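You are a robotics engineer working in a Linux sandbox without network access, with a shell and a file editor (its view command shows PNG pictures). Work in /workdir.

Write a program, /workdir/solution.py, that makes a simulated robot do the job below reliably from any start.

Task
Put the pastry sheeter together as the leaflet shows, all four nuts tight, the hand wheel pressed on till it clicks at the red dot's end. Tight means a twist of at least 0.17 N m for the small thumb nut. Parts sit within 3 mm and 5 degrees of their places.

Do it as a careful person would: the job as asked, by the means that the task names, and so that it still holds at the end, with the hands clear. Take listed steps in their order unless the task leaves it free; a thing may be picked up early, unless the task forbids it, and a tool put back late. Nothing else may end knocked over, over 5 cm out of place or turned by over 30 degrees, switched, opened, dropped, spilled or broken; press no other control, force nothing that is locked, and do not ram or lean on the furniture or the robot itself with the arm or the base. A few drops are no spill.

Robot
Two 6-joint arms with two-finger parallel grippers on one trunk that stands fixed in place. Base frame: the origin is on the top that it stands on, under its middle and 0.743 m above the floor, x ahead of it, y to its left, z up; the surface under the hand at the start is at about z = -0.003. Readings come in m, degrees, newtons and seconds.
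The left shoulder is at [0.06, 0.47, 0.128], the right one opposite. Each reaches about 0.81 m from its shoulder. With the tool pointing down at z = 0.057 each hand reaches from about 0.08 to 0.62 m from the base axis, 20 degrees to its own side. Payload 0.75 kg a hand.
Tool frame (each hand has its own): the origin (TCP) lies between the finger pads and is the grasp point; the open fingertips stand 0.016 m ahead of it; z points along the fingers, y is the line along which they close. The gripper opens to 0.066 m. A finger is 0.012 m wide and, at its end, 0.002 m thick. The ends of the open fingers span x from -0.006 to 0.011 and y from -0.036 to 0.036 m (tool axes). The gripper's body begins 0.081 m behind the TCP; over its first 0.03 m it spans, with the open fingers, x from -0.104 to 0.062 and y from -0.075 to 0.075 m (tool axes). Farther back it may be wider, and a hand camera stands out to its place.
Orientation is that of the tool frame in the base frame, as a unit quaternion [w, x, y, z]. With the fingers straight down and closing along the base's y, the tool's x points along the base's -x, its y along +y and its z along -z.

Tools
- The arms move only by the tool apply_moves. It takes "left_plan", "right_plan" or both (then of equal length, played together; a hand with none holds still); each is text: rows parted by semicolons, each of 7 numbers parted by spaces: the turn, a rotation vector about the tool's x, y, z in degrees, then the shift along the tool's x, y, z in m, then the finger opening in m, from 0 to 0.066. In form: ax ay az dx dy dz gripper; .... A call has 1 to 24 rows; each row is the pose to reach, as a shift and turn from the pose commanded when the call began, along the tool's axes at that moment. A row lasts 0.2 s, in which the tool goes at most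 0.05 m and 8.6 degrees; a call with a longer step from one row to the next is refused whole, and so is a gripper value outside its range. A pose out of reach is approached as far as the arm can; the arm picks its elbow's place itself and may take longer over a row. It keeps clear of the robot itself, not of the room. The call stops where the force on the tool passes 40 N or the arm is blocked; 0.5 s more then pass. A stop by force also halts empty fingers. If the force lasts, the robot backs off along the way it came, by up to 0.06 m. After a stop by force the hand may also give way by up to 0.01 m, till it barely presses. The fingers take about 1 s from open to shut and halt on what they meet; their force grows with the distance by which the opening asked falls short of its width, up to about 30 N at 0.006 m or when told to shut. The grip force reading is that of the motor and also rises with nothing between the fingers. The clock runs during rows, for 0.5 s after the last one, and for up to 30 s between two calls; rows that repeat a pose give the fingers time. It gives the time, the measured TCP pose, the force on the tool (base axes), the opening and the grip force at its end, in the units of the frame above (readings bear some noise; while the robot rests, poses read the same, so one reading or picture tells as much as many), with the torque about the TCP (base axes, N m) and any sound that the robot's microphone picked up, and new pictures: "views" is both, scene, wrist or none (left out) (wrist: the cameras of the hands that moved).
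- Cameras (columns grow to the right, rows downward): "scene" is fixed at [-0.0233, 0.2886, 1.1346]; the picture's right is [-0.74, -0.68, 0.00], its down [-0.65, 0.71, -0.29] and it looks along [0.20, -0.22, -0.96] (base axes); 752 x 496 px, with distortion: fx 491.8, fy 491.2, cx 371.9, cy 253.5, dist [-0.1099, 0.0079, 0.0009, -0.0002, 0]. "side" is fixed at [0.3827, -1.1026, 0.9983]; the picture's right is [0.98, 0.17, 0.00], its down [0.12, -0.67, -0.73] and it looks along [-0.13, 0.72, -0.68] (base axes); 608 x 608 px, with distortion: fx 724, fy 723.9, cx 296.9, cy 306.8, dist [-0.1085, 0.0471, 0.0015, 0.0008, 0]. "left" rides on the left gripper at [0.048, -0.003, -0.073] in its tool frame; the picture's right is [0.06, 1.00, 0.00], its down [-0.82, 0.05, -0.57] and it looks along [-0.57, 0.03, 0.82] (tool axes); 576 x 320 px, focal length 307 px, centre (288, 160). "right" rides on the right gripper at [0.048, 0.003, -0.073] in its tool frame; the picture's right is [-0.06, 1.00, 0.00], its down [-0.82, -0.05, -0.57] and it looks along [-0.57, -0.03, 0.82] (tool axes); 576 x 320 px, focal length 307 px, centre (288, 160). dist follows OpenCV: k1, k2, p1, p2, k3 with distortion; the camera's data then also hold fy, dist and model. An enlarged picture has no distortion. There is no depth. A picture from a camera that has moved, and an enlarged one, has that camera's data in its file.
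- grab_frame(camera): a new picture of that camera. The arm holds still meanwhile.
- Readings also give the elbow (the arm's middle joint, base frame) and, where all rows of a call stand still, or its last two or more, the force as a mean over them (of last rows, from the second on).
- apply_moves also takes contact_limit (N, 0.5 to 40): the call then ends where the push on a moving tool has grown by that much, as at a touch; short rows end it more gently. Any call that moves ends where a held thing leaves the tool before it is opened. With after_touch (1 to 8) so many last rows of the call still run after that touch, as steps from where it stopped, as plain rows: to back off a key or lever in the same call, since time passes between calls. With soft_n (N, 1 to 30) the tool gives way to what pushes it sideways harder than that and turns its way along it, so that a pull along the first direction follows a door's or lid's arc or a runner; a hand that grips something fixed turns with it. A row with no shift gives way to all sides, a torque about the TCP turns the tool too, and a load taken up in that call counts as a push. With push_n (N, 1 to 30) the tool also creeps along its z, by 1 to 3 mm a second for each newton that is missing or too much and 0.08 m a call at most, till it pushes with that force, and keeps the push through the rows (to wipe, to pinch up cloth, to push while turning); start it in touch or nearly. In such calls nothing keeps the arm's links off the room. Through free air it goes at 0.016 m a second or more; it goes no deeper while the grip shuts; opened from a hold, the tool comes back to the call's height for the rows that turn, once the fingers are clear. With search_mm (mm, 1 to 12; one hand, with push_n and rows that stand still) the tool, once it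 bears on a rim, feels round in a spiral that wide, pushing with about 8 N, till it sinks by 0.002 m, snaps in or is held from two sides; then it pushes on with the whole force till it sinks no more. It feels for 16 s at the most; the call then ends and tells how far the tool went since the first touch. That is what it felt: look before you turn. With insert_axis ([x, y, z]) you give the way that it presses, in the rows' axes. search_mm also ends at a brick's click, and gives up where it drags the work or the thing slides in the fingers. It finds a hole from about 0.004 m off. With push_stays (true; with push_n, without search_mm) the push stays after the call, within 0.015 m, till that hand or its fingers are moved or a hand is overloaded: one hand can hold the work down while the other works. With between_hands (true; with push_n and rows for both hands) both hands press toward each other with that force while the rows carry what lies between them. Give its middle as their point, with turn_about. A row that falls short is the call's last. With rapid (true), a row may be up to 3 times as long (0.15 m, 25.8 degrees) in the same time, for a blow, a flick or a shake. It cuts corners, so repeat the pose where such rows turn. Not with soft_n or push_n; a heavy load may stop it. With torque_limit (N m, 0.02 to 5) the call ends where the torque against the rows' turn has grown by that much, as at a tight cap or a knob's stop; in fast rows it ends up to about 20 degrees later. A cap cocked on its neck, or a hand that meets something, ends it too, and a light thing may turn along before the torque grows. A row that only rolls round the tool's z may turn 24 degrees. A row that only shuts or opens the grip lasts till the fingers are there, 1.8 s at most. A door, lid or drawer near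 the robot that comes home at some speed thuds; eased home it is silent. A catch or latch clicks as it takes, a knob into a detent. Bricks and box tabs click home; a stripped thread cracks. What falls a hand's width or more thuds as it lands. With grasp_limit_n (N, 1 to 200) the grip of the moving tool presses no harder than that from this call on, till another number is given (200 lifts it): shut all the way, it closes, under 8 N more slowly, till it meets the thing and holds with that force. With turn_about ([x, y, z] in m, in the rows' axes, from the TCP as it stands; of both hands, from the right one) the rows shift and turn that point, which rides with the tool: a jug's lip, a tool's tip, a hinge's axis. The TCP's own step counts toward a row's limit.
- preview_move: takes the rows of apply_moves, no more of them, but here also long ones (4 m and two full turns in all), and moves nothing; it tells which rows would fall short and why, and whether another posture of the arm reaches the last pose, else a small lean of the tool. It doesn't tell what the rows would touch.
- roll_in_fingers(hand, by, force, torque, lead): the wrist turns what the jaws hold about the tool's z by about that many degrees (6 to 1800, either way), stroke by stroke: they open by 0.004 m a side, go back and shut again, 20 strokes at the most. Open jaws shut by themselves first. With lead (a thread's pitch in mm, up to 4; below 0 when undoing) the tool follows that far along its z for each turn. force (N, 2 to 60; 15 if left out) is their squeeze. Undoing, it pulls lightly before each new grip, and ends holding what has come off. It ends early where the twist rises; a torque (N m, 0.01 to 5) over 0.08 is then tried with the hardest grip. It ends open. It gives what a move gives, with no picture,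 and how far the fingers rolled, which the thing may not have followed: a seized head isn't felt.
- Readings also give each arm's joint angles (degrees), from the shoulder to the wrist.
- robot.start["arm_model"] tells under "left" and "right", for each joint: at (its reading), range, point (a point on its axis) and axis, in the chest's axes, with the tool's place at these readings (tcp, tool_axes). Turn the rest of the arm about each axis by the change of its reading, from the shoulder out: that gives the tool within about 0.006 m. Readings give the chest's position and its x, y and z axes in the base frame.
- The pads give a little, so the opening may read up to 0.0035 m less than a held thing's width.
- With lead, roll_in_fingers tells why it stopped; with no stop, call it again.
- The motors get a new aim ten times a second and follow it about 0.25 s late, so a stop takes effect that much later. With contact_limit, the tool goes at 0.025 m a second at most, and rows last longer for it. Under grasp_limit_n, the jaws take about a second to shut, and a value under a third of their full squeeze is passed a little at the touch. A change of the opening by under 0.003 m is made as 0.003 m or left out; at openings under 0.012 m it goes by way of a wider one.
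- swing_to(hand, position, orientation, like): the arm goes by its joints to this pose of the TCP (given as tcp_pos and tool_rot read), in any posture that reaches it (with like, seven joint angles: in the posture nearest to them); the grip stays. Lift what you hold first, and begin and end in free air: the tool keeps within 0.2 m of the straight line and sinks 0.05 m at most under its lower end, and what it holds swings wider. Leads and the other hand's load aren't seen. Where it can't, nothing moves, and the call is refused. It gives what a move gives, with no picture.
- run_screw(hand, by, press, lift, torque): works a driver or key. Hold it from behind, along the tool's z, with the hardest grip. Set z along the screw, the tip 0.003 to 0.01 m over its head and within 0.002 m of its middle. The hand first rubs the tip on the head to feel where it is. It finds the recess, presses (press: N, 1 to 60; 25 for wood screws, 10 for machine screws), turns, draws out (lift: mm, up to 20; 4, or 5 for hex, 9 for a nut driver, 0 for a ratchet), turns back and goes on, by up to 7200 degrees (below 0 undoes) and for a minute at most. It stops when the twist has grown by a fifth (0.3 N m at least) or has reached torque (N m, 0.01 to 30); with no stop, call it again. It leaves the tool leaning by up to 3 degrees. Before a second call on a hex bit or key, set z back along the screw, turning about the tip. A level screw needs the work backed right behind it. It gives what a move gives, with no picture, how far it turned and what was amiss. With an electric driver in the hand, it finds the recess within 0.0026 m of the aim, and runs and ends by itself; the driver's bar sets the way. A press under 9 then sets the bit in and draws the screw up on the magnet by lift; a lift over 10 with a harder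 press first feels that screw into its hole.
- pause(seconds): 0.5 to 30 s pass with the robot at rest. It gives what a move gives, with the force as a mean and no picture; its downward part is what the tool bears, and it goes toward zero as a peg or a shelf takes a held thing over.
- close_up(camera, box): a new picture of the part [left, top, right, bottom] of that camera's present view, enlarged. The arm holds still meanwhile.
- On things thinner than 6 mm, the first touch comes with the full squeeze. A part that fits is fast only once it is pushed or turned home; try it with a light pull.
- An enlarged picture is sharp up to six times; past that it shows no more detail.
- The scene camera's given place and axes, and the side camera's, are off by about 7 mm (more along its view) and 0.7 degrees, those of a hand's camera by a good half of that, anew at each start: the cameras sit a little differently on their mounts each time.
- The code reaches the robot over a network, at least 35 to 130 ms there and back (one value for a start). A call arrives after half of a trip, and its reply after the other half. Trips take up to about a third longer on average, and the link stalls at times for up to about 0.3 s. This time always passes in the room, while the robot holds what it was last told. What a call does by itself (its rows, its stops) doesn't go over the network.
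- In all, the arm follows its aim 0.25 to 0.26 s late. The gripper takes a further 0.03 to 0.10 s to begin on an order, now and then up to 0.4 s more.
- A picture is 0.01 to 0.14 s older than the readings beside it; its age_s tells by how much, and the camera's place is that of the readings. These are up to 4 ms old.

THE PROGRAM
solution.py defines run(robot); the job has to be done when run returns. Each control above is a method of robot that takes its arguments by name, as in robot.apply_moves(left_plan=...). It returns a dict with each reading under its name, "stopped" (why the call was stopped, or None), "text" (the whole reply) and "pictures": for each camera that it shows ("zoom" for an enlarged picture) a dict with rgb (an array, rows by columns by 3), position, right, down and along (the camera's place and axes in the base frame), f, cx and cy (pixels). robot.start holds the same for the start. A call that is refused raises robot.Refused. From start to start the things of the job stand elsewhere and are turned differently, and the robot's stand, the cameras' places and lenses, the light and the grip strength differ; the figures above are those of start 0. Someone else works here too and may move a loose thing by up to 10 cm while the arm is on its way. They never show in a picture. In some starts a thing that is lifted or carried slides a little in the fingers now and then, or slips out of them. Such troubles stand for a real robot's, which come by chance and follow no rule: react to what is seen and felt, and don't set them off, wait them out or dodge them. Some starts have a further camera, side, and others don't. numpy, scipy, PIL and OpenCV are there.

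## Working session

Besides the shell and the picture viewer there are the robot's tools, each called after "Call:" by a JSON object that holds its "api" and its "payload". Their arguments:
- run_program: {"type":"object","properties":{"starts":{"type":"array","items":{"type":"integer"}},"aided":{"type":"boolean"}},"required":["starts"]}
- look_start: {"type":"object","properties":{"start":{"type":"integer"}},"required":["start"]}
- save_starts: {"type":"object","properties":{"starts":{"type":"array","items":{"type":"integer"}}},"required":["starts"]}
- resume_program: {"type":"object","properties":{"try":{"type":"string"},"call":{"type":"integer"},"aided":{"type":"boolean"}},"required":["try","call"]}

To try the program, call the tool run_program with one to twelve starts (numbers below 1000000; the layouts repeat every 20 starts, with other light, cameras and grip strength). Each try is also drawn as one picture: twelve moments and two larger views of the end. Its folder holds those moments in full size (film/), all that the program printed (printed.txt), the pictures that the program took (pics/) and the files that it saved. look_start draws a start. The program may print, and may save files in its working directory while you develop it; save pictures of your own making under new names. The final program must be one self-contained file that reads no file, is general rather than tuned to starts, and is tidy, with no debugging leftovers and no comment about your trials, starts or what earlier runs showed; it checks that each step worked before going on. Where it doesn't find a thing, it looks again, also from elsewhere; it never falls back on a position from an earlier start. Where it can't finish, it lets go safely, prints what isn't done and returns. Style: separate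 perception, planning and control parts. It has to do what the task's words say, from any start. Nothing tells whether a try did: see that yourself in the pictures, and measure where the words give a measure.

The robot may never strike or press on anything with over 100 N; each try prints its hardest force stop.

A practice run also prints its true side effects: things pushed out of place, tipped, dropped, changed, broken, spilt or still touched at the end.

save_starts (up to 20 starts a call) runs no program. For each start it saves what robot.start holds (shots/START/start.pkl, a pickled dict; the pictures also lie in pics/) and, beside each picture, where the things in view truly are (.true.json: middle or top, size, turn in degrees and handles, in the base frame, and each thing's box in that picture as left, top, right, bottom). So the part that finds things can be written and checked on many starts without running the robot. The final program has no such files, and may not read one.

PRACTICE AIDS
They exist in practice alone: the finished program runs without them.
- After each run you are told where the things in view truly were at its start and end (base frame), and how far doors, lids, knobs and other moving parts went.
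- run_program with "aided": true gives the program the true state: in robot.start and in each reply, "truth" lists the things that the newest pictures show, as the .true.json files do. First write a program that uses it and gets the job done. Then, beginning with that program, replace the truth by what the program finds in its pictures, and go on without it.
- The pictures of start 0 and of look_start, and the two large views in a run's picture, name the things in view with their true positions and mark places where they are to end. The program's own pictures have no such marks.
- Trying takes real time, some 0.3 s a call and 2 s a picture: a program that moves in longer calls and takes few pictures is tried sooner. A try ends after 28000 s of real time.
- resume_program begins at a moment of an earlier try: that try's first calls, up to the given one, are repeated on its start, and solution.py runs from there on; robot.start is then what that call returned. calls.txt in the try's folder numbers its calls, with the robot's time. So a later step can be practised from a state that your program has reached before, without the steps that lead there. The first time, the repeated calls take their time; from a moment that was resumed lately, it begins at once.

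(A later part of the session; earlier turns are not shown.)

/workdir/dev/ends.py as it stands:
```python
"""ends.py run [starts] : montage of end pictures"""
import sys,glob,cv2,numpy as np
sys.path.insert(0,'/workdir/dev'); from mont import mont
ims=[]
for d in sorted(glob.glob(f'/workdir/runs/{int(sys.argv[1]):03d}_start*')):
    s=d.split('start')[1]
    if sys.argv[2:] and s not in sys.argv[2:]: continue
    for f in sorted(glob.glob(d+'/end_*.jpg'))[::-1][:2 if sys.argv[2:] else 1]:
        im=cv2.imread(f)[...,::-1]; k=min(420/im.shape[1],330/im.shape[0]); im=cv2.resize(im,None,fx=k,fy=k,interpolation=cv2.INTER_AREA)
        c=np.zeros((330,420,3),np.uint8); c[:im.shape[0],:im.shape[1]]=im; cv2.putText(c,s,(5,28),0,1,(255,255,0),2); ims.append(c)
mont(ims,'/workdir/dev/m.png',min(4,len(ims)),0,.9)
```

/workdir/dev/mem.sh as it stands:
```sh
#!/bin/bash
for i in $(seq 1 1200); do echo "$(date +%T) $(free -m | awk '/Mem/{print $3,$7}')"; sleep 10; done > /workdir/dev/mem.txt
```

Call:
{"api": "run_program", "payload": {"starts": [56,57,58,59,68,69,71,72,73,74], "aided": true}}

```text
start 56: the program ran to its end; ended at 2672 s after 1603 calls; force stops 0; side effects: none; picture: runs/055_start56/film.png
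truly, at the start (base frame, m): sheeter frame middle [0.334, 0.002, 0.057], turned -91.0 degrees; flour pan middle [0.47, -0.057, 0.0], turned 90.0 degrees; brass bearing middle [0.218, -0.283, 0.002], turned -131.0 degrees; brass bearing middle [0.14, -0.203, 0.002], turned 63.0 degrees; blue gap block middle [0.139, -0.299, 0.013], turned -51.0 degrees; blue gap block middle [0.332, -0.422, 0.013], turned -105.0 degrees; black bearing middle [0.333, -0.184, 0.006], turned -167.0 degrees; black bearing middle [0.276, -0.174, 0.006], turned 106.0 degrees; steel drive roller middle [0.194, 0.287, 0.017], turned -10.0 degrees; white upper roller middle [0.262, 0.285, 0.017], turned -10.0 degrees; clamp bar middle [0.448, -0.2, -0.001], turned 3.0 degrees; feed board middle [0.464, 0.283, 0.018], turned -140.0 degrees; clamp bar middle [0.372, -0.52, -0.001], turned 137.0 degrees; feed board middle [0.597, 0.371, 0.018], turned 107.0 degrees; finger guard middle [0.213, -0.08, 0.017], turned -78.0 degrees; small thumb nut middle [0.365, -0.313, 0.002], turned 168.0 degrees
truly, at the end (base frame, m): sheeter frame middle [0.334, 0.002, 0.057], turned -91.0 degrees; flour pan middle [0.333, 0.002, 0.014], turned 89.0 degrees; brass bearing middle [0.335, 0.086, 0.032], turned -91.0 degrees; blue gap block middle [0.335, 0.086, 0.06], turned -91.0 degrees; blue gap block middle [0.333, -0.082, 0.06], turned -91.0 degrees; black bearing middle [0.333, -0.082, 0.091], turned 89.0 degrees; black bearing middle [0.335, 0.086, 0.091], turned 89.0 degrees; steel drive roller middle [0.334, -0.007, 0.041], turned 0.0 degrees; white upper roller middle [0.334, 0.003, 0.079], turned 179.0 degrees; clamp bar middle [0.334, 0.086, 0.109], turned 90.0 degrees; feed board middle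 [0.286, 0.003, 0.032], turned 89.0 degrees; clamp bar middle [0.333, -0.082, 0.109], turned -91.0 degrees; feed board middle [0.382, 0.001, 0.032], turned 90.0 degrees; finger guard middle [0.303, 0.001, 0.086], turned 90.0 degrees; small thumb nut middle [0.36, 0.085, 0.122], turned 15.0 degrees; small thumb nut middle [0.309, 0.086, 0.122], turned 7.0 degrees
The sheeter is put together.

start 57: the program ran to its end; ended at 2829 s after 1528 calls; force stops 0; side effects: none; picture: runs/055_start57/film.png
truly, at the start (base frame, m): sheeter frame middle [0.391, 0.054, 0.059], turned -78.0 degrees; flour pan middle [0.43, 0.345, 0.002], turned -129.0 degrees; brass bearing middle [0.474, -0.163, 0.004], turned 149.0 degrees; brass bearing middle [0.575, -0.375, 0.004], turned -110.0 degrees; blue gap block middle [0.209, -0.294, 0.015], turned -11.0 degrees; blue gap block middle [0.403, -0.127, 0.015], turned 18.0 degrees; black bearing middle [0.4, -0.201, 0.007], turned 30.0 degrees; black bearing middle [0.187, -0.035, 0.007], turned 90.0 degrees; steel drive roller middle [0.231, 0.359, 0.019], turned -12.0 degrees; white upper roller middle [0.301, 0.355, 0.019], turned 168.0 degrees; clamp bar middle [0.324, -0.158, 0.0], turned -165.0 degrees; feed board middle [0.641, 0.191, 0.02], turned -149.0 degrees; clamp bar middle [0.099, -0.056, 0.0], turned -171.0 degrees; feed board middle [0.569, 0.35, 0.02], turned 75.0 degrees; finger guard middle [0.199, 0.068, 0.019], turned -70.0 degrees; small thumb nut middle [0.235, -0.228, 0.003], turned -175.0 degrees
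truly, at the end (base frame, m): sheeter frame middle [0.391, 0.054, 0.059], turned -78.0 degrees; flour pan middle [0.391, 0.053, 0.016], turned 102.0 degrees; brass bearing middle [0.408, -0.029, 0.034], turned 102.0 degrees; brass bearing middle [0.373, 0.137, 0.034], turned -78.0 degrees; blue gap block middle [0.408, -0.028, 0.062], turned 102.0 degrees; blue gap block middle [0.373, 0.136, 0.062], turned 102.0 degrees; black bearing middle [0.373, 0.136, 0.094], turned -78.0 degrees; black bearing middle [0.408, -0.028, 0.094], turned 102.0 degrees; steel drive roller middle [0.392, 0.045, 0.043], turned 12.0 degrees; white upper roller middle [0.39, 0.054, 0.081], turned 12.0 degrees; clamp bar middle [0.324, -0.158, 0.0], turned -165.0 degrees; feed board middle [0.505, 0.033, 0.029], turned -91.0 degrees; clamp bar middle [0.099, -0.056, 0.0], turned -171.0 degrees; feed board middle [0.438, 0.065, 0.034], turned -79.0 degrees; finger guard middle [0.199, 0.068, 0.019], turned -70.0 degrees; small thumb nut middle [0.235, -0.228, 0.003], turned -175.0 degrees
Stopped early: no board could be brought to its place.
Not done: 1 x board not fitted; 1 x guard not fitted; 2 x bar not fitted; 4 x nut not fitted; 1 x wheel not fitted.

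start 58: the program ran to its end; ended at 2608 s after 1562 calls; force stops 0; side effects: none; picture: runs/055_start58/film.png
truly, at the start (base frame, m): sheeter frame middle [0.36, 0.089, 0.059], turned 90.0 degrees; flour pan middle [0.411, 0.291, 0.002], turned -103.0 degrees; brass bearing middle [0.227, -0.402, 0.004], turned -141.0 degrees; brass bearing middle [0.133, -0.123, 0.004], turned 47.0 degrees; blue gap block middle [0.282, -0.349, 0.015], turned -94.0 degrees; blue gap block middle [0.123, -0.021, 0.015], turned -20.0 degrees; black bearing middle [0.477, -0.138, 0.007], turned -19.0 degrees; black bearing middle [0.301, -0.193, 0.007], turned -51.0 degrees; steel drive roller middle [0.209, 0.337, 0.019], turned -32.0 degrees; white upper roller middle [0.272, 0.31, 0.019], turned -32.0 degrees; clamp bar middle [0.32, -0.104, 0.0], turned 131.0 degrees; feed board middle [0.549, 0.232, 0.02], turned -21.0 degrees; clamp bar middle [0.488, -0.036, 0.0], turned 167.0 degrees; feed board middle [0.542, 0.387, 0.02], turned 157.0 degrees; finger guard middle [0.197, 0.023, 0.018], turned -109.0 degrees; small thumb nut middle [0.298, -0.253, 0.003], turned 180.0 degrees
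truly, at the end (base frame, m): sheeter frame middle [0.365, 0.084, 0.059], turned 87.0 degrees; flour pan middle [0.366, 0.084, 0.016], turned -93.0 degrees; brass bearing middle [0.361, 0.0, 0.034], turned 87.0 degrees; blue gap block middle [0.361, 0.0, 0.062], turned 87.0 degrees; blue gap block middle [0.37, 0.167, 0.062], turned 87.0 degrees; black bearing middle [0.361, 0.0, 0.093], turned -93.0 degrees; black bearing middle [0.369, 0.167, 0.093], turned -93.0 degrees; steel drive roller middle [0.366, 0.092, 0.042], turned 177.0 degrees; white upper roller middle [0.366, 0.084, 0.081], turned 177.0 degrees; clamp bar middle [0.37, 0.168, 0.111], turned 87.0 degrees; feed board middle [0.318, 0.087, 0.034], turned -93.0 degrees; clamp bar middle [0.361, 0.0, 0.111], turned 87.0 degrees; feed board middle [0.413, 0.081, 0.034], turned -93.0 degrees; finger guard middle [0.395, 0.083, 0.088], turned -93.0 degrees; small thumb nut middle [0.344, 0.169, 0.123], turned 22.0 degrees; small thumb nut middle [0.395, 0.166, 0.123], turned -81.0 degrees
The sheeter is put together.

start 59: the program ran to its end; ended at 2340 s after 1466 calls; force stops 0; side effects: none; picture: runs/055_start59/film.png
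truly, at the start (base frame, m): sheeter frame middle [0.355, -0.035, 0.06], turned -5.0 degrees; flour pan middle [0.673, 0.363, 0.006], turned -131.0 degrees; brass bearing middle [0.41, -0.251, 0.008], turned 94.0 degrees; brass bearing middle [0.38, -0.18, 0.008], turned 63.0 degrees; blue gap block middle [0.119, -0.114, 0.018], turned -179.0 degrees; blue gap block middle [0.159, 0.045, 0.018], turned 169.0 degrees; black bearing middle [0.21, -0.287, 0.011], turned 155.0 degrees; black bearing middle [0.139, -0.042, 0.011], turned 147.0 degrees; steel drive roller middle [0.348, 0.2, 0.022], turned -33.0 degrees; white upper roller middle [0.407, 0.174, 0.022], turned -33.0 degrees; clamp bar middle [0.402, -0.363, 0.004], turned -3.0 degrees; feed board middle [0.559, 0.194, 0.023], turned -72.0 degrees; clamp bar middle [0.469, -0.189, 0.004], turned 165.0 degrees; feed board middle [0.451, 0.381, 0.023], turned -32.0 degrees; finger guard middle [0.224, 0.022, 0.022], turned -97.0 degrees; small thumb nut middle [0.313, -0.213, 0.007], turned 71.0 degrees
truly, at the end (base frame, m): sheeter frame middle [0.354, -0.035, 0.06], turned -5.0 degrees; flour pan middle [0.356, -0.034, 0.019], turned -5.0 degrees; brass bearing middle [0.433, -0.042, 0.036], turned 175.0 degrees; brass bearing middle [0.274, -0.029, 0.036], turned 175.0 degrees; blue gap block middle [0.274, -0.029, 0.063], turned 175.0 degrees; blue gap block middle [0.433, -0.042, 0.063], turned 175.0 degrees; black bearing middle [0.434, -0.042, 0.093], turned -5.0 degrees; black bearing middle [0.275, -0.029, 0.093], turned 175.0 degrees; steel drive roller middle [0.362, -0.036, 0.044], turned 85.0 degrees; white upper roller middle [0.354, -0.036, 0.081], turned 85.0 degrees; clamp bar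 middle [0.275, -0.028, 0.11], turned -4.0 degrees; feed board middle [0.351, -0.081, 0.036], turned 175.0 degrees; clamp bar middle [0.434, -0.042, 0.11], turned 175.0 degrees; feed board middle [0.358, 0.01, 0.036], turned 175.0 degrees; finger guard middle [0.351, -0.064, 0.088], turned -5.0 degrees; small thumb nut middle [0.277, -0.004, 0.122], turned 159.0 degrees
The sheeter is put together.

start 68: the program ran to its end; ended at 2756 s after 1644 calls; force stops 0; side effects: none; picture: runs/055_start68/film.png
truly, at the start (base frame, m): sheeter frame middle [0.371, -0.029, 0.063], turned -13.0 degrees; flour pan middle [0.373, 0.245, 0.003], turned -62.0 degrees; brass bearing middle [0.19, -0.52, 0.006], turned -58.0 degrees; brass bearing middle [0.394, -0.279, 0.006], turned -30.0 degrees; blue gap block middle [0.139, -0.157, 0.016], turned 169.0 degrees; blue gap block middle [0.024, -0.086, 0.016], turned 11.0 degrees; black bearing middle [0.249, -0.163, 0.009], turned -142.0 degrees; black bearing middle [0.426, -0.21, 0.009], turned -9.0 degrees; steel drive roller middle [0.155, 0.233, 0.021], turned 169.0 degrees; white upper roller middle [0.226, 0.23, 0.021], turned 169.0 degrees; clamp bar middle [0.287, -0.315, 0.001], turned -72.0 degrees; feed board middle [0.563, 0.269, 0.022], turned 36.0 degrees; clamp bar middle [0.484, -0.467, 0.001], turned 116.0 degrees; feed board middle [0.402, 0.427, 0.022], turned -56.0 degrees; finger guard middle [0.185, -0.035, 0.021], turned -93.0 degrees; small thumb nut middle [0.378, -0.212, 0.005], turned -100.0 degrees
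truly, at the end (base frame, m): sheeter frame middle [0.371, -0.029, 0.063], turned -13.0 degrees; flour pan middle [0.369, -0.029, 0.017], turned -14.0 degrees; brass bearing middle [0.285, -0.009, 0.036], turned 167.0 degrees; brass bearing middle [0.456, -0.05, 0.036], turned -13.0 degrees; blue gap block middle [0.457, -0.05, 0.066], turned 167.0 degrees; blue gap block middle [0.285, -0.009, 0.066], turned -13.0 degrees; black bearing middle [0.285, -0.009, 0.098], turned -13.0 degrees; black bearing middle [0.456, -0.049, 0.098], turned -12.0 degrees; steel drive roller middle [0.38, -0.032, 0.045], turned 77.0 degrees; white upper roller middle [0.372, -0.03, 0.085], turned 77.0 degrees; clamp bar middle [0.457, -0.049, 0.117], turned 167.0 degrees; feed board middle [0.382, 0.02, 0.037], turned 167.0 degrees; clamp bar middle [0.286, -0.01, 0.117], turned 167.0 degrees; feed board middle [0.36, -0.079, 0.037], turned 167.0 degrees; finger guard middle [0.364, -0.06, 0.093], turned -13.0 degrees; small thumb nut middle [0.45, -0.076, 0.13], turned 1.0 degrees
The sheeter is put together.

start 69: the program ran to its end; ended at 2692 s after 1706 calls; force stops 0; side effects: none; picture: runs/055_start69/film.png
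truly, at the start (base frame, m): sheeter frame middle [0.359, -0.01, 0.061], turned 7.0 degrees; flour pan middle [0.389, 0.402, -0.002], turned -65.0 degrees; brass bearing middle [0.266, -0.273, 0.001], turned -178.0 degrees; brass bearing middle [0.066, -0.159, 0.001], turned -79.0 degrees; blue gap block middle [0.334, -0.477, 0.012], turned 175.0 degrees; blue gap block middle [0.279, -0.359, 0.012], turned -23.0 degrees; black bearing middle [0.143, -0.095, 0.005], turned 149.0 degrees; black bearing middle [0.268, -0.159, 0.005], turned 150.0 degrees; steel drive roller middle [0.196, 0.267, 0.017], turned -142.0 degrees; white upper roller middle [0.247, 0.321, 0.017], turned -142.0 degrees; clamp bar middle [0.155, -0.223, -0.003], turned 52.0 degrees; feed board middle [0.484, 0.229, 0.018], turned -169.0 degrees; clamp bar middle [0.358, -0.181, -0.003], turned -59.0 degrees; feed board middle [0.534, 0.421, 0.018], turned 171.0 degrees; finger guard middle [0.183, 0.05, 0.017], turned -71.0 degrees; small thumb nut middle [0.439, -0.237, 0.0], turned -60.0 degrees
truly, at the end (base frame, m): sheeter frame middle [0.359, -0.011, 0.061], turned 7.0 degrees; flour pan middle [0.359, -0.01, 0.014], turned -173.0 degrees; brass bearing middle [0.268, -0.022, 0.034], turned 7.0 degrees; blue gap block middle [0.268, -0.022, 0.064], turned -173.0 degrees; blue gap block middle [0.451, 0.001, 0.064], turned -172.0 degrees; black bearing middle [0.451, 0.001, 0.099], turned -172.0 degrees; black bearing middle [0.268, -0.022, 0.099], turned 7.0 degrees; steel drive roller middle [0.369, -0.009, 0.043], turned 98.0 degrees; white upper roller middle [0.36, -0.011, 0.085], turned 97.0 degrees; clamp bar middle [0.451, 0.001, 0.118], turned 7.0 degrees; feed board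 middle [0.366, -0.063, 0.034], turned -173.0 degrees; clamp bar middle [0.268, -0.023, 0.118], turned -173.0 degrees; feed board middle [0.353, 0.042, 0.034], turned 7.0 degrees; finger guard middle [0.365, -0.043, 0.093], turned -173.0 degrees; small thumb nut middle [0.447, 0.029, 0.132], turned -72.0 degrees; small thumb nut middle [0.272, -0.05, 0.132], turned 147.0 degrees
The sheeter is put together.

start 71: the program ran to its end; ended at 2463 s after 1529 calls; force stops 0; side effects: none; picture: runs/055_start71/film.png
truly, at the start (base frame, m): sheeter frame middle [0.336, -0.028, 0.052], turned 171.0 degrees; flour pan middle [0.35, 0.391, -0.004], turned -19.0 degrees; brass bearing middle [0.235, -0.141, -0.001], turned 164.0 degrees; brass bearing middle [0.403, -0.179, -0.001], turned 147.0 degrees; blue gap block middle [0.12, -0.197, 0.009], turned 7.0 degrees; blue gap block middle [0.44, -0.341, 0.009], turned 55.0 degrees; black bearing middle [0.321, -0.33, 0.002], turned -158.0 degrees; black bearing middle [0.187, -0.154, 0.002], turned -170.0 degrees; steel drive roller middle [0.145, 0.286, 0.013], turned 177.0 degrees; white upper roller middle [0.21, 0.292, 0.013], turned 177.0 degrees; clamp bar middle [0.065, -0.083, -0.005], turned 25.0 degrees; feed board middle [0.359, 0.149, 0.014], turned -151.0 degrees; clamp bar middle [0.071, -0.256, -0.005], turned 104.0 degrees; feed board middle [0.482, 0.355, 0.014], turned 74.0 degrees; finger guard middle [0.166, 0.084, 0.013], turned -76.0 degrees; small thumb nut middle [0.318, -0.218, -0.002], turned 21.0 degrees
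truly, at the end (base frame, m): sheeter frame middle [0.336, -0.028, 0.052], turned 171.0 degrees; flour pan middle [0.335, -0.028, 0.01], turned -9.0 degrees; brass bearing middle [0.256, -0.016, 0.027], turned 171.0 degrees; brass bearing middle [0.416, -0.041, 0.027], turned -9.0 degrees; blue gap block middle [0.256, -0.016, 0.054], turned -9.0 degrees; blue gap block middle [0.416, -0.041, 0.054], turned -9.0 degrees; black bearing middle [0.256, -0.016, 0.084], turned -9.0 degrees; black bearing middle [0.416, -0.04, 0.084], turned 171.0 degrees; steel drive roller middle [0.328, -0.027, 0.035], turned 81.0 degrees; white upper roller middle [0.335, -0.028, 0.072], turned -99.0 degrees; clamp bar middle [0.415, -0.04, 0.101], turned -9.0 degrees; feed board middle [0.342, 0.018, 0.027], turned -9.0 degrees; clamp bar middle [0.255, -0.015, 0.101], turned -9.0 degrees; feed board middle [0.328, -0.073, 0.027], turned 171.0 degrees; finger guard middle [0.341, 0.001, 0.079], turned 171.0 degrees; small thumb nut middle [0.412, -0.065, 0.114], turned -103.0 degrees
The sheeter is put together.

start 72: the program ran to its end; ended at 1490 s after 1062 calls; force stops 0; side effects: sh feed0 is still touched; picture: runs/055_start72/film.png
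truly, at the start (base frame, m): sheeter frame middle [0.372, 0.032, 0.057], turned -90.0 degrees; flour pan middle [0.341, 0.281, 0.003], turned -104.0 degrees; brass bearing middle [0.397, -0.394, 0.005], turned -106.0 degrees; brass bearing middle [0.169, -0.122, 0.005], turned 27.0 degrees; blue gap block middle [0.224, -0.185, 0.015], turned 83.0 degrees; blue gap block middle [0.33, -0.563, 0.015], turned 149.0 degrees; black bearing middle [0.249, -0.1, 0.008], turned 148.0 degrees; black bearing middle [0.344, -0.413, 0.008], turned 1.0 degrees; steel drive roller middle [0.135, 0.247, 0.019], turned 174.0 degrees; white upper roller middle [0.196, 0.251, 0.019], turned -6.0 degrees; clamp bar middle [0.305, -0.203, 0.002], turned -17.0 degrees; feed board middle [0.568, 0.15, 0.02], turned 60.0 degrees; clamp bar middle [0.074, -0.295, 0.002], turned -67.0 degrees; feed board middle [0.653, 0.276, 0.02], turned 166.0 degrees; finger guard middle [0.212, 0.029, 0.019], turned -115.0 degrees; small thumb nut middle [0.367, -0.198, 0.005], turned 132.0 degrees
truly, at the end (base frame, m): sheeter frame middle [0.372, 0.032, 0.057], turned -90.0 degrees; flour pan middle [0.373, 0.033, 0.016], turned -90.0 degrees; brass bearing middle [0.372, 0.112, 0.033], turned -90.0 degrees; brass bearing middle [0.373, -0.047, 0.033], turned 90.0 degrees; blue gap block middle [0.373, -0.046, 0.06], turned 90.0 degrees; blue gap block middle [0.372, 0.112, 0.06], turned 90.0 degrees; black bearing middle [0.373, -0.047, 0.089], turned 91.0 degrees; black bearing middle [0.372, 0.112, 0.089], turned 89.0 degrees; steel drive roller middle [0.373, 0.024, 0.041], turned 0.0 degrees; white upper roller middle [0.372, 0.032, 0.078], turned 0.0 degrees; clamp bar middle [0.305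, -0.203, 0.002], turned -17.0 degrees; feed board middle [0.172, -0.006, 0.133], turned -179.0 degrees; clamp bar middle [0.074, -0.295, 0.002], turned -67.0 degrees; feed board middle [0.418, 0.032, 0.033], turned 90.0 degrees; finger guard middle [0.212, 0.029, 0.019], turned -115.0 degrees; small thumb nut middle [0.367, -0.198, 0.005], turned 132.0 degrees

start 73: the program ran to its end; ended at 2531 s after 1607 calls; force stops 0; side effects: none; picture: runs/055_start73/film.png
truly, at the start (base frame, m): sheeter frame middle [0.338, -0.029, 0.069], turned 9.0 degrees; flour pan middle [0.44, 0.35, 0.007], turned -138.0 degrees; brass bearing middle [0.116, 0.098, 0.01], turned -113.0 degrees; brass bearing middle [0.157, -0.251, 0.01], turned -158.0 degrees; blue gap block middle [0.053, -0.313, 0.021], turned -108.0 degrees; blue gap block middle [0.212, -0.199, 0.021], turned 89.0 degrees; black bearing middle [0.433, -0.47, 0.013], turned -124.0 degrees; black bearing middle [0.163, -0.315, 0.013], turned -111.0 degrees; steel drive roller middle [0.153, 0.261, 0.026], turned 164.0 degrees; white upper roller middle [0.226, 0.252, 0.026], turned 164.0 degrees; clamp bar middle [0.083, -0.055, 0.005], turned -179.0 degrees; feed board middle [0.471, 0.167, 0.027], turned 148.0 degrees; clamp bar middle [0.393, -0.239, 0.005], turned -150.0 degrees; feed board middle [0.615, 0.232, 0.027], turned -76.0 degrees; finger guard middle [0.169, -0.008, 0.025], turned -104.0 degrees; small thumb nut middle [0.219, -0.31, 0.009], turned -137.0 degrees
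truly, at the end (base frame, m): sheeter frame middle [0.338, -0.029, 0.069], turned 9.0 degrees; flour pan middle [0.337, -0.029, 0.022], turned 10.0 degrees; brass bearing middle [0.428, -0.014, 0.042], turned 9.0 degrees; brass bearing middle [0.247, -0.043, 0.042], turned 9.0 degrees; blue gap block middle [0.247, -0.044, 0.072], turned -171.0 degrees; blue gap block middle [0.428, -0.014, 0.072], turned -171.0 degrees; black bearing middle [0.248, -0.043, 0.106], turned 9.0 degrees; black bearing middle [0.428, -0.015, 0.106], turned -171.0 degrees; steel drive roller middle [0.347, -0.027, 0.051], turned 99.0 degrees; white upper roller middle [0.338, -0.029, 0.093], turned -81.0 degrees; clamp bar middle [0.248, -0.044, 0.126], turned -171.0 degrees; feed board middle [0.33, 0.023, 0.042], turned 9.0 degrees; clamp bar middle [0.428, -0.014, 0.126], turned -171.0 degrees; feed board middle [0.347, -0.081, 0.042], turned -171.0 degrees; finger guard middle [0.342, -0.062, 0.1], turned 9.0 degrees; small thumb nut middle [0.424, 0.013, 0.14], turned 70.0 degrees
The sheeter is put together.

start 74: the program ran to its end; ended at 2562 s after 1591 calls; force stops 0; side effects: none; picture: runs/055_start74/film.png
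truly, at the start (base frame, m): sheeter frame middle [0.372, 0.023, 0.054], turned -7.0 degrees; flour pan middle [0.509, 0.231, -0.003], turned 118.0 degrees; brass bearing middle [0.156, -0.001, -0.001], turned 32.0 degrees; brass bearing middle [0.316, -0.451, -0.001], turned -83.0 degrees; blue gap block middle [0.153, -0.145, 0.01], turned 112.0 degrees; blue gap block middle [0.18, -0.071, 0.01], turned -79.0 degrees; black bearing middle [0.114, -0.204, 0.003], turned 86.0 degrees; black bearing middle [0.256, -0.397, 0.003], turned 46.0 degrees; steel drive roller middle [0.27, 0.314, 0.014], turned -178.0 degrees; white upper roller middle [0.336, 0.326, 0.014], turned -178.0 degrees; clamp bar middle [0.299, -0.151, -0.004], turned 51.0 degrees; feed board middle [0.649, 0.183, 0.015], turned -99.0 degrees; clamp bar middle [0.5, -0.41, -0.004], turned -103.0 degrees; feed board middle [0.576, 0.395, 0.015], turned -96.0 degrees; finger guard middle [0.221, 0.079, 0.014], turned -89.0 degrees; small thumb nut middle [0.395, -0.156, -0.001], turned 170.0 degrees
truly, at the end (base frame, m): sheeter frame middle [0.372, 0.023, 0.054], turned -7.0 degrees; flour pan middle [0.372, 0.024, 0.011], turned -7.0 degrees; brass bearing middle [0.453, 0.013, 0.029], turned -7.0 degrees; brass bearing middle [0.289, 0.034, 0.029], turned 173.0 degrees; blue gap block middle [0.289, 0.034, 0.056], turned 173.0 degrees; blue gap block middle [0.453, 0.013, 0.056], turned 173.0 degrees; black bearing middle [0.454, 0.013, 0.087], turned -7.0 degrees; black bearing middle [0.289, 0.033, 0.087], turned 173.0 degrees; steel drive roller middle [0.38, 0.022, 0.037], turned -97.0 degrees; white upper roller middle [0.371, 0.023, 0.075], turned -97.0 degrees; clamp bar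 middle [0.453, 0.014, 0.105], turned -7.0 degrees; feed board middle [0.377, 0.07, 0.029], turned 173.0 degrees; clamp bar middle [0.289, 0.033, 0.105], turned -7.0 degrees; feed board middle [0.366, -0.024, 0.029], turned -7.0 degrees; finger guard middle [0.369, -0.007, 0.082], turned -7.0 degrees; small thumb nut middle [0.457, 0.038, 0.117], turned 57.0 degrees
The sheeter is put together.
```

```bash
cd /workdir; pkill -f mem.sh; sort -k2 -n dev/mem.txt | tail -2; grep -h "CHECKPOINT.*\(survey\|19 wheel\)" runs/055_*/log.txt | awk '{printf "%s ", $NF}'; echo; python3 dev/sm.py 55
```

```text
21:42:53 3876 107
21:42:33 3885 99
521 521 524 521 521 516 516 514 514 520 520 522 522 594 507 507 530 530 
start56 braR:10 T braL:11 bluR:9 T bluL:8 <531 black bearing is not where it was> T guaR:9 T nutR:8 T nutR:8 T wheR:10
start57 panL:8 braR:9 T braL:10 bluR:9 T bluL:9 T T <751 board has slipped out of fingers> <1523 no board could be brought to its place>
start58 braR:8 braL:8 bluR:9 bluL:8 T T T <1109 nut has slipped out of fingers> T T H <1453 hand does not get to wheel> H wheL:8
start59 T braR:13 bluL38:10 bluR:10 T barR:6!e2t1@814 nutR22:8 <1293 OOR> wheR31:6
start68 panL22:4!e2t2@200 <259 brass bearing has slipped out of fingers> <274 OOR> <276 OOR>> <278 OOR>> <280 OOR>> <282 OOR>> <284 OOR>> <286 OOR>> <288 OOR>> <289 hand does not get to brass bearing> T braR:10 bluR:9 T bluL:8 <699 board has slipped out of fingers> H guaR:31 <1017 nut is not where it was>
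start69 <145 pan is not where it was> <176 hand does not get to pan> H T T braL30:8 braR:10 T bluL30:8 bluR:10 T T H H H wheL30:10
start71 T braR:9 braR:9 bluR:9 bluR:8 blaR:5!e0t2@584 T guaL:8 barR:4!e0t2@811 <1433 wheel does not go into its place>
start72 braR:11 T braL:9 bluR:9 T bluL:8 T T <769 board has slipped out of fingers> H <863 fingers did not close on board as they should> H <882 fingers d> H <902 fingers d> T H <942 fingers d> H <962 fingers d> H <982 fingers d> H <1000 fingers > H <1019 fingers > T H <1062 fingers > RuntimeError: too many setbacks
start73 T panR:5!e2t1@219 braL30:10 braR:10 T bluL30:8 T bluR:9 T H <782 there is no free way for arm> H <786 there is > H guaR23:8 <1355 nut is not where it was> H wheL45:15
start74 braL30:10 T braL:8 bluL30:11 bluR:18 T T T wheR45:7
```

```bash
cd /workdir; cat dev/lr.sh; dev/lr.sh 55.57 690 860 | cut -c1-170 | head -60
```

```text
#!/bin/bash
# lr.sh run.start from to [f] : log between two calls
d=$(ls -d /workdir/runs/$(printf %03d ${1%.*})_start${1#*.}); awk -F'[][]' -v a=$2 -v b=$3 '$2+0>=a && $2+0<=b' $d/log.txt | grep -v "${4:-fit#}\|^$\|CHECKPOINT" | tr -s ' ' | sed 's/\[ /[/g; s/ \]/]/g; s/^\[\([0-9]*\) [0-9]*s\]/\1/; s/\. / /g; s/\.\]/]/g; s/0\./\./g' | cut -c1-170
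705 PICKED board w=54.8/55.5 off [-.3 -.1 .1 -0 -.1 1.3]
705 PLAN seat: board left lean 15 drop 7 span 0 at [0 .05 .01] .1s
711 WATCH from [226 -30 273]
716 z=54 err [-.1 .2 .2 -.4 -1.1 -.7] F [-5 5 -2] slip [-.2 .7 1.2] T[-.4 .2 .7 -.1]
719 z=29 err [-.1 .2 -0 -1.4 -.2 .2] F [5 -5 0] slip [-.2 .7 1.2] T[-.6 -0 .7 0]
722 z=29 err [-0 0 .1 -.7 .2 -.9] F [2 0 0] slip [-.2 .8 1.1] T[-.3 -.4 -.1 -.1]
725 z=22 err [0 -0 -.1 -.6 -0 .1] F [1 0 2] slip [-.2 .9 1] T[-.4 -.4 -.1 .1]
728 z=19 err [-.1 0 -0 -.5 -.2 .1] F [0 0 1] slip [-.2 .9 1] T[-.4 -.2 -.2 0]
732 SEATED board [-.1 .2 -0 -.4 -.7 .1] s=.76 ok=1 T[-1 -.3 .3 0]
733 PLAN pick up: board left lean 25 drop 0 span 0 at [.65 .18 -0] .9s
750 PICKED board w=53.5/54.9 off [-0 -.4 -.1 -.2 -.3 -.3]
750 PLAN set down: board left lean 25 drop 0 span 0 at [.04 .19 -0] .9s
751 > apply_moves stopped in row 15 (left hand): the held thing left the tool; the commanded pose is now the measured one
751 SETBACK the board has slipped out of the fingers
773 IDENT board [694 -191] NO
781 IDENT board [509 30] NO
788 IDENT board [502 -0] NO
796 IDENT board [362 186] NO
806 IDENT board [295 111] NO
822 IDENT board [-87 107] NO
835 IDENT board [499 -225] NO
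845 IDENT board [250 299] NO
853 IDENT board [445 205] NO
859 IDENT board [599 166] NO
```

```bash
cd /workdir; dev/lr.sh 55.72 745 905 xxx | cut -c1-170 | head -90
```

```text
745 fit#674 board s=.76/.76 n=137 st=.8 [-.05 .14 .07 .64 -.04 -.31]
745 fit#675 board s=.79/.79 n=74 st=1.4 [-.25 -.43 -.09 -.15 -.01 .43]
745 fit#676 board s=.79/.79 n=74 st=.6 [-.69 -.41 -.17 .17 -.41 .26]
745 fit#677 board s=.76/.75 n=139 st=1.1 [.34 .51 .13 .47 .09 -.46]
745 fit#678 board s=.76/.76 n=138 st=.4 [-.2 .16 -0 .57 -.26 -.37]
745 z=20 err [-.1 .2 .1 -.2 .2 -.4] F [-1 0 2] slip [-.1 1.1 .4] T[.1 .5 .9 -0]
749 fit#679 board s=.65/.54 n=136 st=1.1 [.18 .46 .04 -.25 -.5 -.37]
749 fit#680 board s=.64/.53 n=137 st=2.1 [.03 .46 .13 -.19 -.63 -4.29]
749 fit#681 board s=.64/.54 n=137 st=4.6 [.07 .47 .11 -.19 -.61 -9.27]
749 SEATED board [.1 .3 0 0 -.5 -.1] s=.64 ok=1 T[0 .5 -.3 0]
750 PLAN pick up: board left lean 10 drop 0 span 0 at [.57 .14 -0] .9s
755 fit#682 board s=.79/.81 n=82 st=1.1 [.05 -.5 -.09 2.03 1.16 -.54]
757 fit#683 board s=.77/.78 n=81 st=1.1 [.06 -.49 -.07 1.81 1.37 -.43]
759 fit#684 board s=.73/.75 n=84 st=.7 [-.12 -.07 -.09 1.76 1.16 -.15]
761 fit#685 board s=.69/.70 n=85 st=.9 [-.13 .1 -.22 2.24 1.11 -.24]
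763 fit#686 board s=.69/.72 n=85 st=.8 [-.15 -.09 -.12 1.89 .99 -.4]
765 fit#687 board s=.72/.72 n=84 st=.9 [-.1 -.05 -.18 2.14 1.17 -.42]
768 fit#688 board s=.70/.64 n=79 st=.3 [.28 .48 -.17 -.63 .28 -.14]
768 PICKED board w=51.8/52.5 off [-.3 .3 .1 .3 0 1.6]
768 PLAN set down: board left lean 10 drop 0 span 0 at [.04 .19 -0] 1.1s
769 > apply_moves heard: thud | stopped in row 16 (left hand): the held thing left the tool; the commanded pose is now the measured one
769 SETBACK the board has slipped out of the fingers
777 fit#689 board s=.34/.19 n=212 st=2.2 [-1.08 -.31 -.09 .95 -.69 -2.14]
777 fit#690 board s=.31/.24 n=349 st=4.0 [-.36 1.38 2.01 12.83 3.58 -1.64]
777 fit#691 board s=.24/.14 n=286 st=.4 [-.46 -.19 -.08 .18 -.15 -0]
777 fit#692 board s=.29/.32 n=371 st=3.2 [.62 -.39 4.09 -4.63 2.39 -3.94]
777 fit#693 board s=.33/.25 n=330 st=3.7 [-.91 -1.12 1.8 -3.11 2.66 -9.24]
780 fit#694 board s=.29/.23 n=221 st=1.0 [-.23 .36 -.18 -1.39 -.88 .52]
780 fit#695 board s=.24/.23 n=374 st=2.8 [-.55 -1.99 -.72 -2.48 .71 -2.98]
780 fit#696 board s=.13/.06 n=315 st=4.4 [.88 -.3 -.24 -1.69 -8.23 -.27]
780 fit#697 board s=.29/.29 n=367 st=3.3 [.29 -.01 2.79 -1.9 -1.6 -3]
780 fit#698 board s=.22/.26 n=372 st=2.7 [-.28 -2.54 .09 -3.05 -.15 .44]
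780 IDENT board [414 144] NO
783 fit#699 board s=.36/.27 n=192 st=1.0 [-.53 -0 -.11 1.81 .5 -.75]
783 fit#700 board s=.32/.21 n=209 st=1.7 [.53 .14 -.84 3.64 -.86 -.92]
783 fit#701 board s=.28/.18 n=279 st=2.7 [.48 1 -.92 2.24 4.94 -3.12]
783 fit#702 board s=.35/.31 n=268 st=1.5 [.11 -.09 .04 -.28 -1.48 -2.24]
783 fit#703 board s=.27/.22 n=261 st=2.9 [.63 -.48 -.27 -.19 16.98 .64]
786 fit#704 board s=.29/.29 n=248 st=4.8 [1.83 -.67 .09 -5.54 -3.45 -3.15]
786 fit#705 board s=.20/.14 n=311 st=1.0 [-.34 .24 -.28 1.45 .3 .66]
786 fit#706 board s=.10/.06 n=347 st=.5 [-.53 -.03 .13 .37 .25 -.09]
786 fit#707 board s=.27/.26 n=368 st=2.0 [.04 .32 -.6 2.9 .37 -1.73]
786 fit#708 board s=.19/.20 n=366 st=4.2 [.44 .68 .33 .42 -2.43 7.58]
789 fit#709 board s=.30/.22 n=172 st=3.1 [.31 .1 .06 -.78 -6.05 -.08]
789 fit#710 board s=.24/.19 n=289 st=6.7 [1.3 -.5 -.47 -6.29 1.83 1.46]
789 fit#711 board s=.13/.09 n=333 st=4.3 [.01 -.73 -.32 1.98 -2.89 7.51]
789 fit#712 board s=.31/.31 n=294 st=3.3 [-.6 -.28 -3.03 .52 -.66 -2.72]
789 fit#713 board s=.18/.13 n=318 st=3.2 [.79 -.9 -.9 .29 -2.64 4.45]
789 IDENT board [365 180] NO
803 fit#714 board s=.31/.10 n=160 st=3.5 [-.7 -.15 -.5 -11.86 -16.04 .01]
803 fit#715 board s=.21/.07 n=344 st=1.8 [.06 -.13 .24 5.65 1.47 -8.81]
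806 fit#716 board s=.39/.04 n=185 st=.8 [-.44 .31 -.1 -.48 -.26 -.23]
806 fit#717 board s=.23/.09 n=314 st=3.3 [.04 -.2 -.23 18.02 1.2 -7.98]
806 IDENT board [188 16] NO
810 fit#718 board s=.37/.17 n=147 st=.9 [-.57 -.08 .08 .08 .48 .36]
810 fit#719 board s=.24/.14 n=302 st=.9 [-.06 .2 -.14 2.44 .94 1.17]
810 fit#720 board s=.28/.17 n=331 st=.9 [-.12 .3 -.25 -1.01 -.95 0]
810 fit#721 board s=.28/.13 n=206 st=1.5 [.59 .14 .21 6.64 -.79 -.61]
813 fit#722 board s=.31/.09 n=139 st=4.4 [.51 .36 -.17 1.86 -7.96 -1.87]
813 fit#723 board s=.24/.15 n=302 st=1.9 [-.16 .48 -.45 -2.64 -.01 2.25]
813 fit#724 board s=.16/.09 n=309 st=4.7 [-.07 .41 .37 3.75 -2.92 7.58]
813 fit#725 board s=.19/.10 n=179 st=4.8 [.66 -.58 -.19 -2.42 -8.87 -1.25]
813 IDENT board [183 -459] NO
816 fit#726 board s=.30/.10 n=211 st=.4 [-.22 -.07 .21 -.85 -.72 -.31]
816 fit#727 board s=.41/.37 n=173 st=6.7 [.12 .09 1.84 17 -36.29 .4]
819 fit#728 board s=.16/.15 n=96 st=4.0 [.01 .36 -3.95 -21.46 3.68 1.96]
819 fit#729 board s=.21/.16 n=268 st=1.9 [-.08 1.87 .43 11.19 -.08 -.18]
819 fit#730 board s=.16/.12 n=104 st=1.1 [-2.76 .41 .29 .58 -2.3 -.05]
819 fit#731 board s=.18/.16 n=113 st=1.5 [.15 -.09 .53 4.52 -7.01 -.84]
819 IDENT board [602 -428] NO
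825 fit#732 board s=.35/.21 n=171 st=1.1 [.27 -.34 3.18 1.21 -.55 -.46]
825 fit#733 board s=.37/.30 n=264 st=4.8 [-1.46 -1.93 .35 -4.05 6.2 .64]
825 fit#734 board s=.30/.13 n=194 st=.7 [-.28 .1 -.38 .46 .07 .01]
825 fit#735 board s=.28/.30 n=375 st=2.1 [-.56 -.34 -1.53 -2.59 .82 -2.54]
825 fit#736 board s=.18/.18 n=301 st=1.1 [-.24 -.42 -1.1 -.21 1.62 -.83]
828 fit#737 board s=.24/.13 n=245 st=2.5 [.28 .17 -2.53 -1.69 1.77 .78]
828 fit#738 board s=.37/.33 n=345 st=4.8 [-1.15 -.65 .88 -.5 5.31 4.18]
828 fit#739 board s=.24/.21 n=267 st=5.3 [2.43 -.76 -0 -1.61 -5.55 -7.69]
828 fit#740 board s=.27/.22 n=363 st=3.7 [-.63 -.35 .74 -.73 5.86 -2.66]
828 fit#741 board s=.14/.11 n=358 st=.9 [-.32 .06 -.62 .72 -.67 -.45]
828 IDENT board [371 149] face 1 [410 148] T[-6.2 -3.7 6.7 -2.2]
828 PLAN pick up: board left lean 9 drop 0 span 0 at [.41 .17 .02] 1.2s
831 fit#742 board s=.34/.39 n=229 st=4.2 [-1.12 -1.36 -1.06 -3.02 5.27 -3.91]
833 fit#743 board s=.37/.32 n=225 st=5.8 [-.56 -1.45 .02 -2.62 8.65 -3.54]
835 fit#744 board s=.39/.35 n=224 st=5.9 [-.5 -1.57 -.42 -2.65 8.93 -3.65]
837 fit#745 board s=.41/.37 n=200 st=6.3 [-.77 -2.23 -.05 -2.15 9.39 -3.8]
839 fit#746 board s=.35/.28 n=174 st=5.8 [-.45 -1.2 -.48 -2.77 8.63 -3.63]
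841 fit#747 board s=.38/.35 n=167 st=6.0 [-.18 -1.1 -.27 -2.85 9.12 -3.15]
844 fit#748 board s=.52/.32 n=170 st=1.5 [-6 -.59 .61 .12 -.36 .88]
844 PICKED board w=15.8/16.7 off [.5 5.8 .5 -.5 .2 -1.7]
```

```bash
cd /workdir; cat dev/vf.py; python3 dev/vf.py 55.72: 692p 738p 742p 746p 748p 738 742 746 748; ls runs/055_start57 runs/055_start57/film; sed -n 25,60p src/c_parts.py
```

```text
"""vf.py run n[p|r] ... : montage of fits (p: prior, r: raw) -> dev/m.png"""
exec(open('/workdir/dev/lib.py').read())
ims=[]
for a in sys.argv[1:]:
    if ':' in a: F=fits_of(a[:-1]); continue
    r=thaw(F[int(a.rstrip('prw'))]); p=r['pics'][-1 if 'w' in a else 0]
    im=np.ascontiguousarray(overlay(p,[] if 'r' in a else [(r['members'],r['prior' if 'p' in a else 'where'])],r['screens'])[::-1,::-1])
    if im.shape[1]!=1152: im=cv2.resize(im,None,fx=640/im.shape[0],fy=640/im.shape[0],interpolation=cv2.INTER_AREA)
    cv2.putText(im,f"{a} {r['score']:.2f}",(8,34),0,1.1,(255,255,0),2); ims.append(im)
n=len(ims); mont(ims,'/workdir/dev/m.png',1 if n==1 else 2 if n<=4 else 3,0,.85 if n==1 else .6 if n<=4 else .45)
runs/055_start57:
calls.txt
end.pkl
end_scene.jpg
end_side.jpg
film
film.png
fits.pkl
log.txt
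moves.pkl
pics
printed.txt
solution.py
states.pkl

runs/055_start57/film:
00_0s.png
01_71s.png
02_173s.png
03_287s.png
04_444s.png
05_839s.png
06_1002s.png
07_1410s.png
08_1701s.png
09_2067s.png
10_2717s.png
11_2829s.png
    xs, low, high = (-9.5, 9.5), 5.3 * notch_below, height - 5.3 * notch_above
    slope = [(2.5, low), (7.05, 0), (7.05, height), (2.5, high)]
    flank = [(7.05, 0), (11.1, 0), (12.1, 1), (12.1, height - 1), (11.1, height), (7.05, height)]
    lip = [(9.5, 0), (7.8, 0), (6.5, 2.1), (6.5, height - 2.1), (7.8, height), (9.5, height)]
    solids = [box(xs, (-2.5, 2.5), (low, high), colour, 0.2, 1.3)]
    for s in SIDES:
        solids += [prism(xs, [(s * y, z) for y, z in outline], colour, 0.2, 1.3) for outline in (slope, flank)]
        solids += [polyhedron([(u * x, s * y, z) for x, z in lip for y in (12.1, 17.05)], colour, 0.2, 1.3)
                   for u in SIDES]
    return solids, []


def pan_solids():
    solids = [box((-74, 74), (-23, 23), (0, 2), "steel", 0.9, 3)]
    for s in SIDES:
        solids += [box((-74, 74), (s * 21, s * 23), (2, 13), "steel", 0.8, 3),
                   box((s * 72, s * 74), (-21, 21), (2, 13), "steel", 0.8, 3)]
    for solid in solids:
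        in_round_corner = (np.abs(solid.edges[:, :2]) > (70, 19)).all(1)
        solid.edges = solid.edges[~in_round_corner]
    return solids, []


def roller_solids(drive_end, colour):
    solids = [cylinder((-60, 0, 0), (60, 0, 0), 18.1, colour, 0.8, 3)]
    for s, end in ((-1, 98), (1, drive_end)):
        solids += [cylinder((s * 60, 0, 0), (s * 74.4, 0, 0), 8, "steel", taper=2.4),
                   cylinder((s * 74.4, 0, 0), (s * end, 0, 0), 5, "steel", taper=1.2)]
    return solids, []


def board_solids():
    legs = [box((s * 36, s * 54), (-21.2, 21.2), (0, 40.6), "wood", 0.5) for s in SIDES]
    return [box((-60, 60), (-28, 28), (40.6, 50.1), "wood", 1.5, 3)] + legs, []
```

View /workdir/dev/m.png

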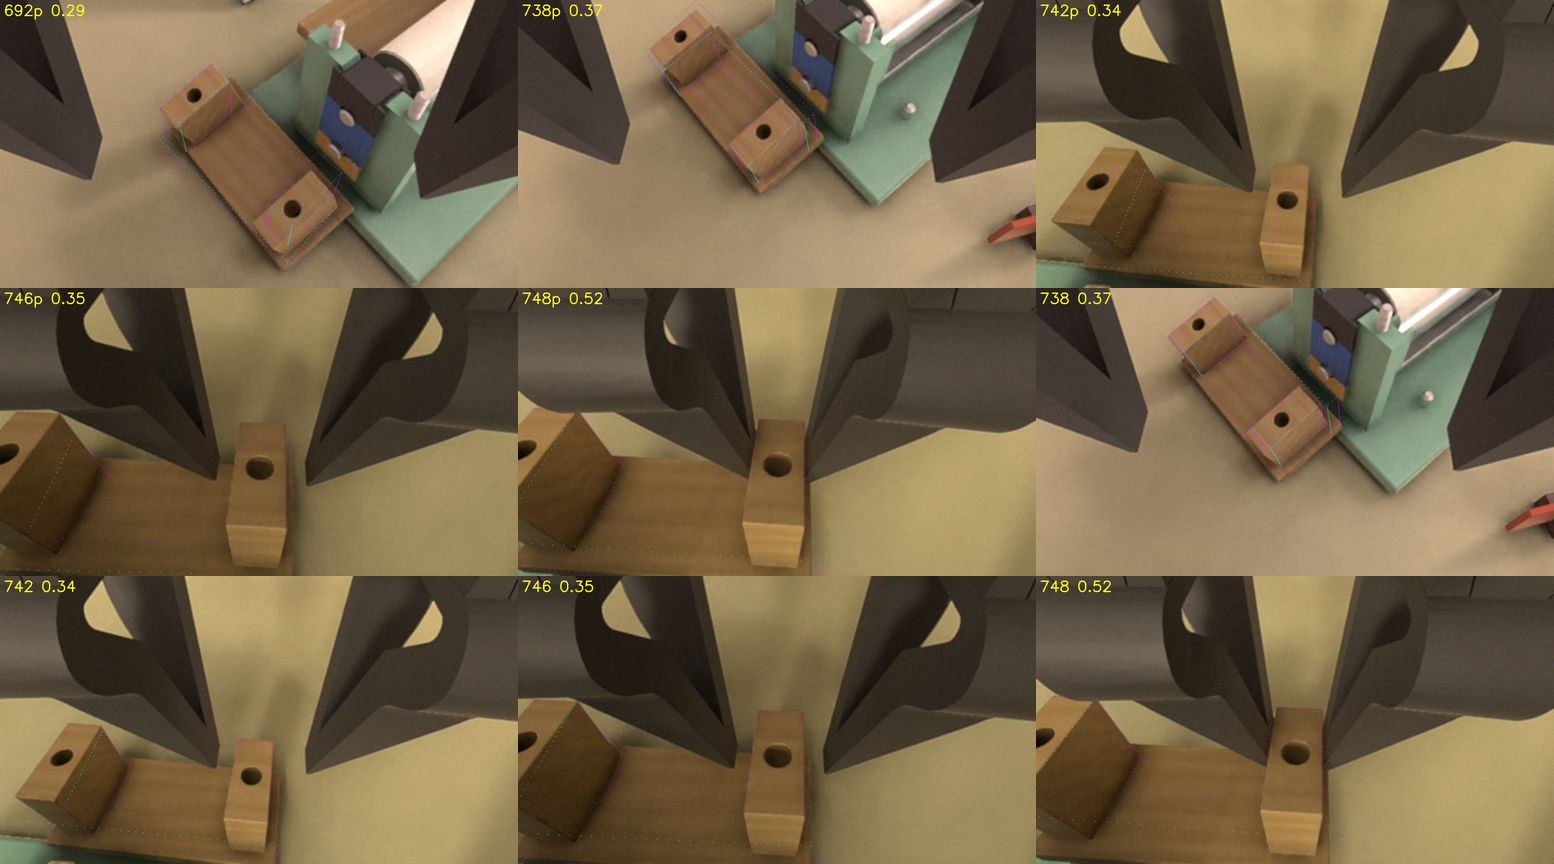

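```bash
cd /workdir; dev/lr.sh 55.57 752 790 xxx | cut -c1-120 | head -40; python3 dev/ends.py 55 57; sed -n 1,24p src/c_parts.py
```

```text
770 fit#761 board s=.00/.00 n=0 st=.0 [0 0 0 0 0 0]
770 fit#762 board s=.00/.00 n=0 st=.0 [0 0 0 0 0 0]
770 fit#763 board s=.00/.00 n=0 st=.0 [0 0 0 0 0 0]
773 fit#764 board s=.00/.00 n=0 st=.0 [0 0 0 0 0 0]
773 fit#765 board s=.00/.00 n=0 st=.0 [0 0 0 0 0 0]
773 fit#766 board s=.00/.00 n=0 st=.0 [0 0 0 0 0 0]
773 fit#767 board s=.00/.00 n=0 st=.0 [0 0 0 0 0 0]
773 IDENT board [694 -191] NO
777 fit#768 board s=.30/.26 n=233 st=1.7 [1.15 .37 .05 -.77 -.03 -.33]
777 fit#769 board s=.31/.39 n=359 st=3.3 [-.18 -1.14 -4.26 -6.37 -.89 -3.36]
781 fit#770 board s=.10/.10 n=178 st=1.3 [-.38 -.05 1.08 -.05 -.32 -.63]
781 fit#771 board s=.25/.30 n=323 st=4.4 [-1.01 .08 1.23 6.98 1.88 -2.75]
781 IDENT board [509 30] NO
784 fit#772 board s=.22/.16 n=145 st=3.1 [1.29 -.14 -3.56 -1.4 -7.61 -2.65]
784 fit#773 board s=.23/.22 n=205 st=2.5 [0 -5.43 .28 -5.97 -.72 .68]
784 fit#774 board s=.31/.27 n=152 st=3.5 [-9.97 -.1 1.53 .27 -4.71 9.2]
784 fit#775 board s=.24/.12 n=176 st=1.4 [.3 -.27 -2.85 -.04 -1.04 -1.39]
784 fit#776 board s=.21/.17 n=264 st=5.0 [1.78 -.28 -1.99 5.4 13.15 18.82]
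788 fit#777 board s=.24/.16 n=216 st=3.6 [8.23 -.22 -.67 -2.8 -7.25 -12.88]
788 IDENT board [502 -0] NO
# The kit in mm. The frame's x runs to the red dot's end and its z up; every part
# is drawn the way round that it sits in the frame.

SIDES = (-1, 1)
FEET = 2 * MM


def frame_solids():
    solids = [box((-105, 105), (-80, 80), (0, 12), "green", 3, 4)]
    for end in SIDES:
        post, pocket = (end * 79, end * 91), (end * 72.1, end * 79)
        solids += [box(post, (-12.5, 12.5), (12, 28), "green"),
                   box(pocket, (-35.7, -24.5), (70, 74), "green")]
        for s in SIDES:
            flank = [(12.5, 12), (39, 12), (39, 110.2), (14.5, 110.2), (12.5, 107.2)]
            lip = [(3.3, 74), (5.6, 74), (5.6, 109.4), (4.6, 109.4), (3.3, 105.4)]
            solids += [prism(post, [(s * y, z) for y, z in flank], "green"),
                       prism(pocket, [(s * y - 30.1, z) for y, z in lip], "green", 0.1),
                       cylinder((end * 85, s * 26, 110.2), (end * 85, s * 26, 127), 2.9, "steel", taper=1),
                       cylinder((end * 45, s * 49, 12), (end * 45, s * 49, 26.1), 3.95, "steel", taper=2)]
    return solids + [cylinder((88, -60, 11), (88, -60, 12.6), 7.1, "red", 0.05)], []


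def block_solids(height, notch_above, notch_below, colour):
```

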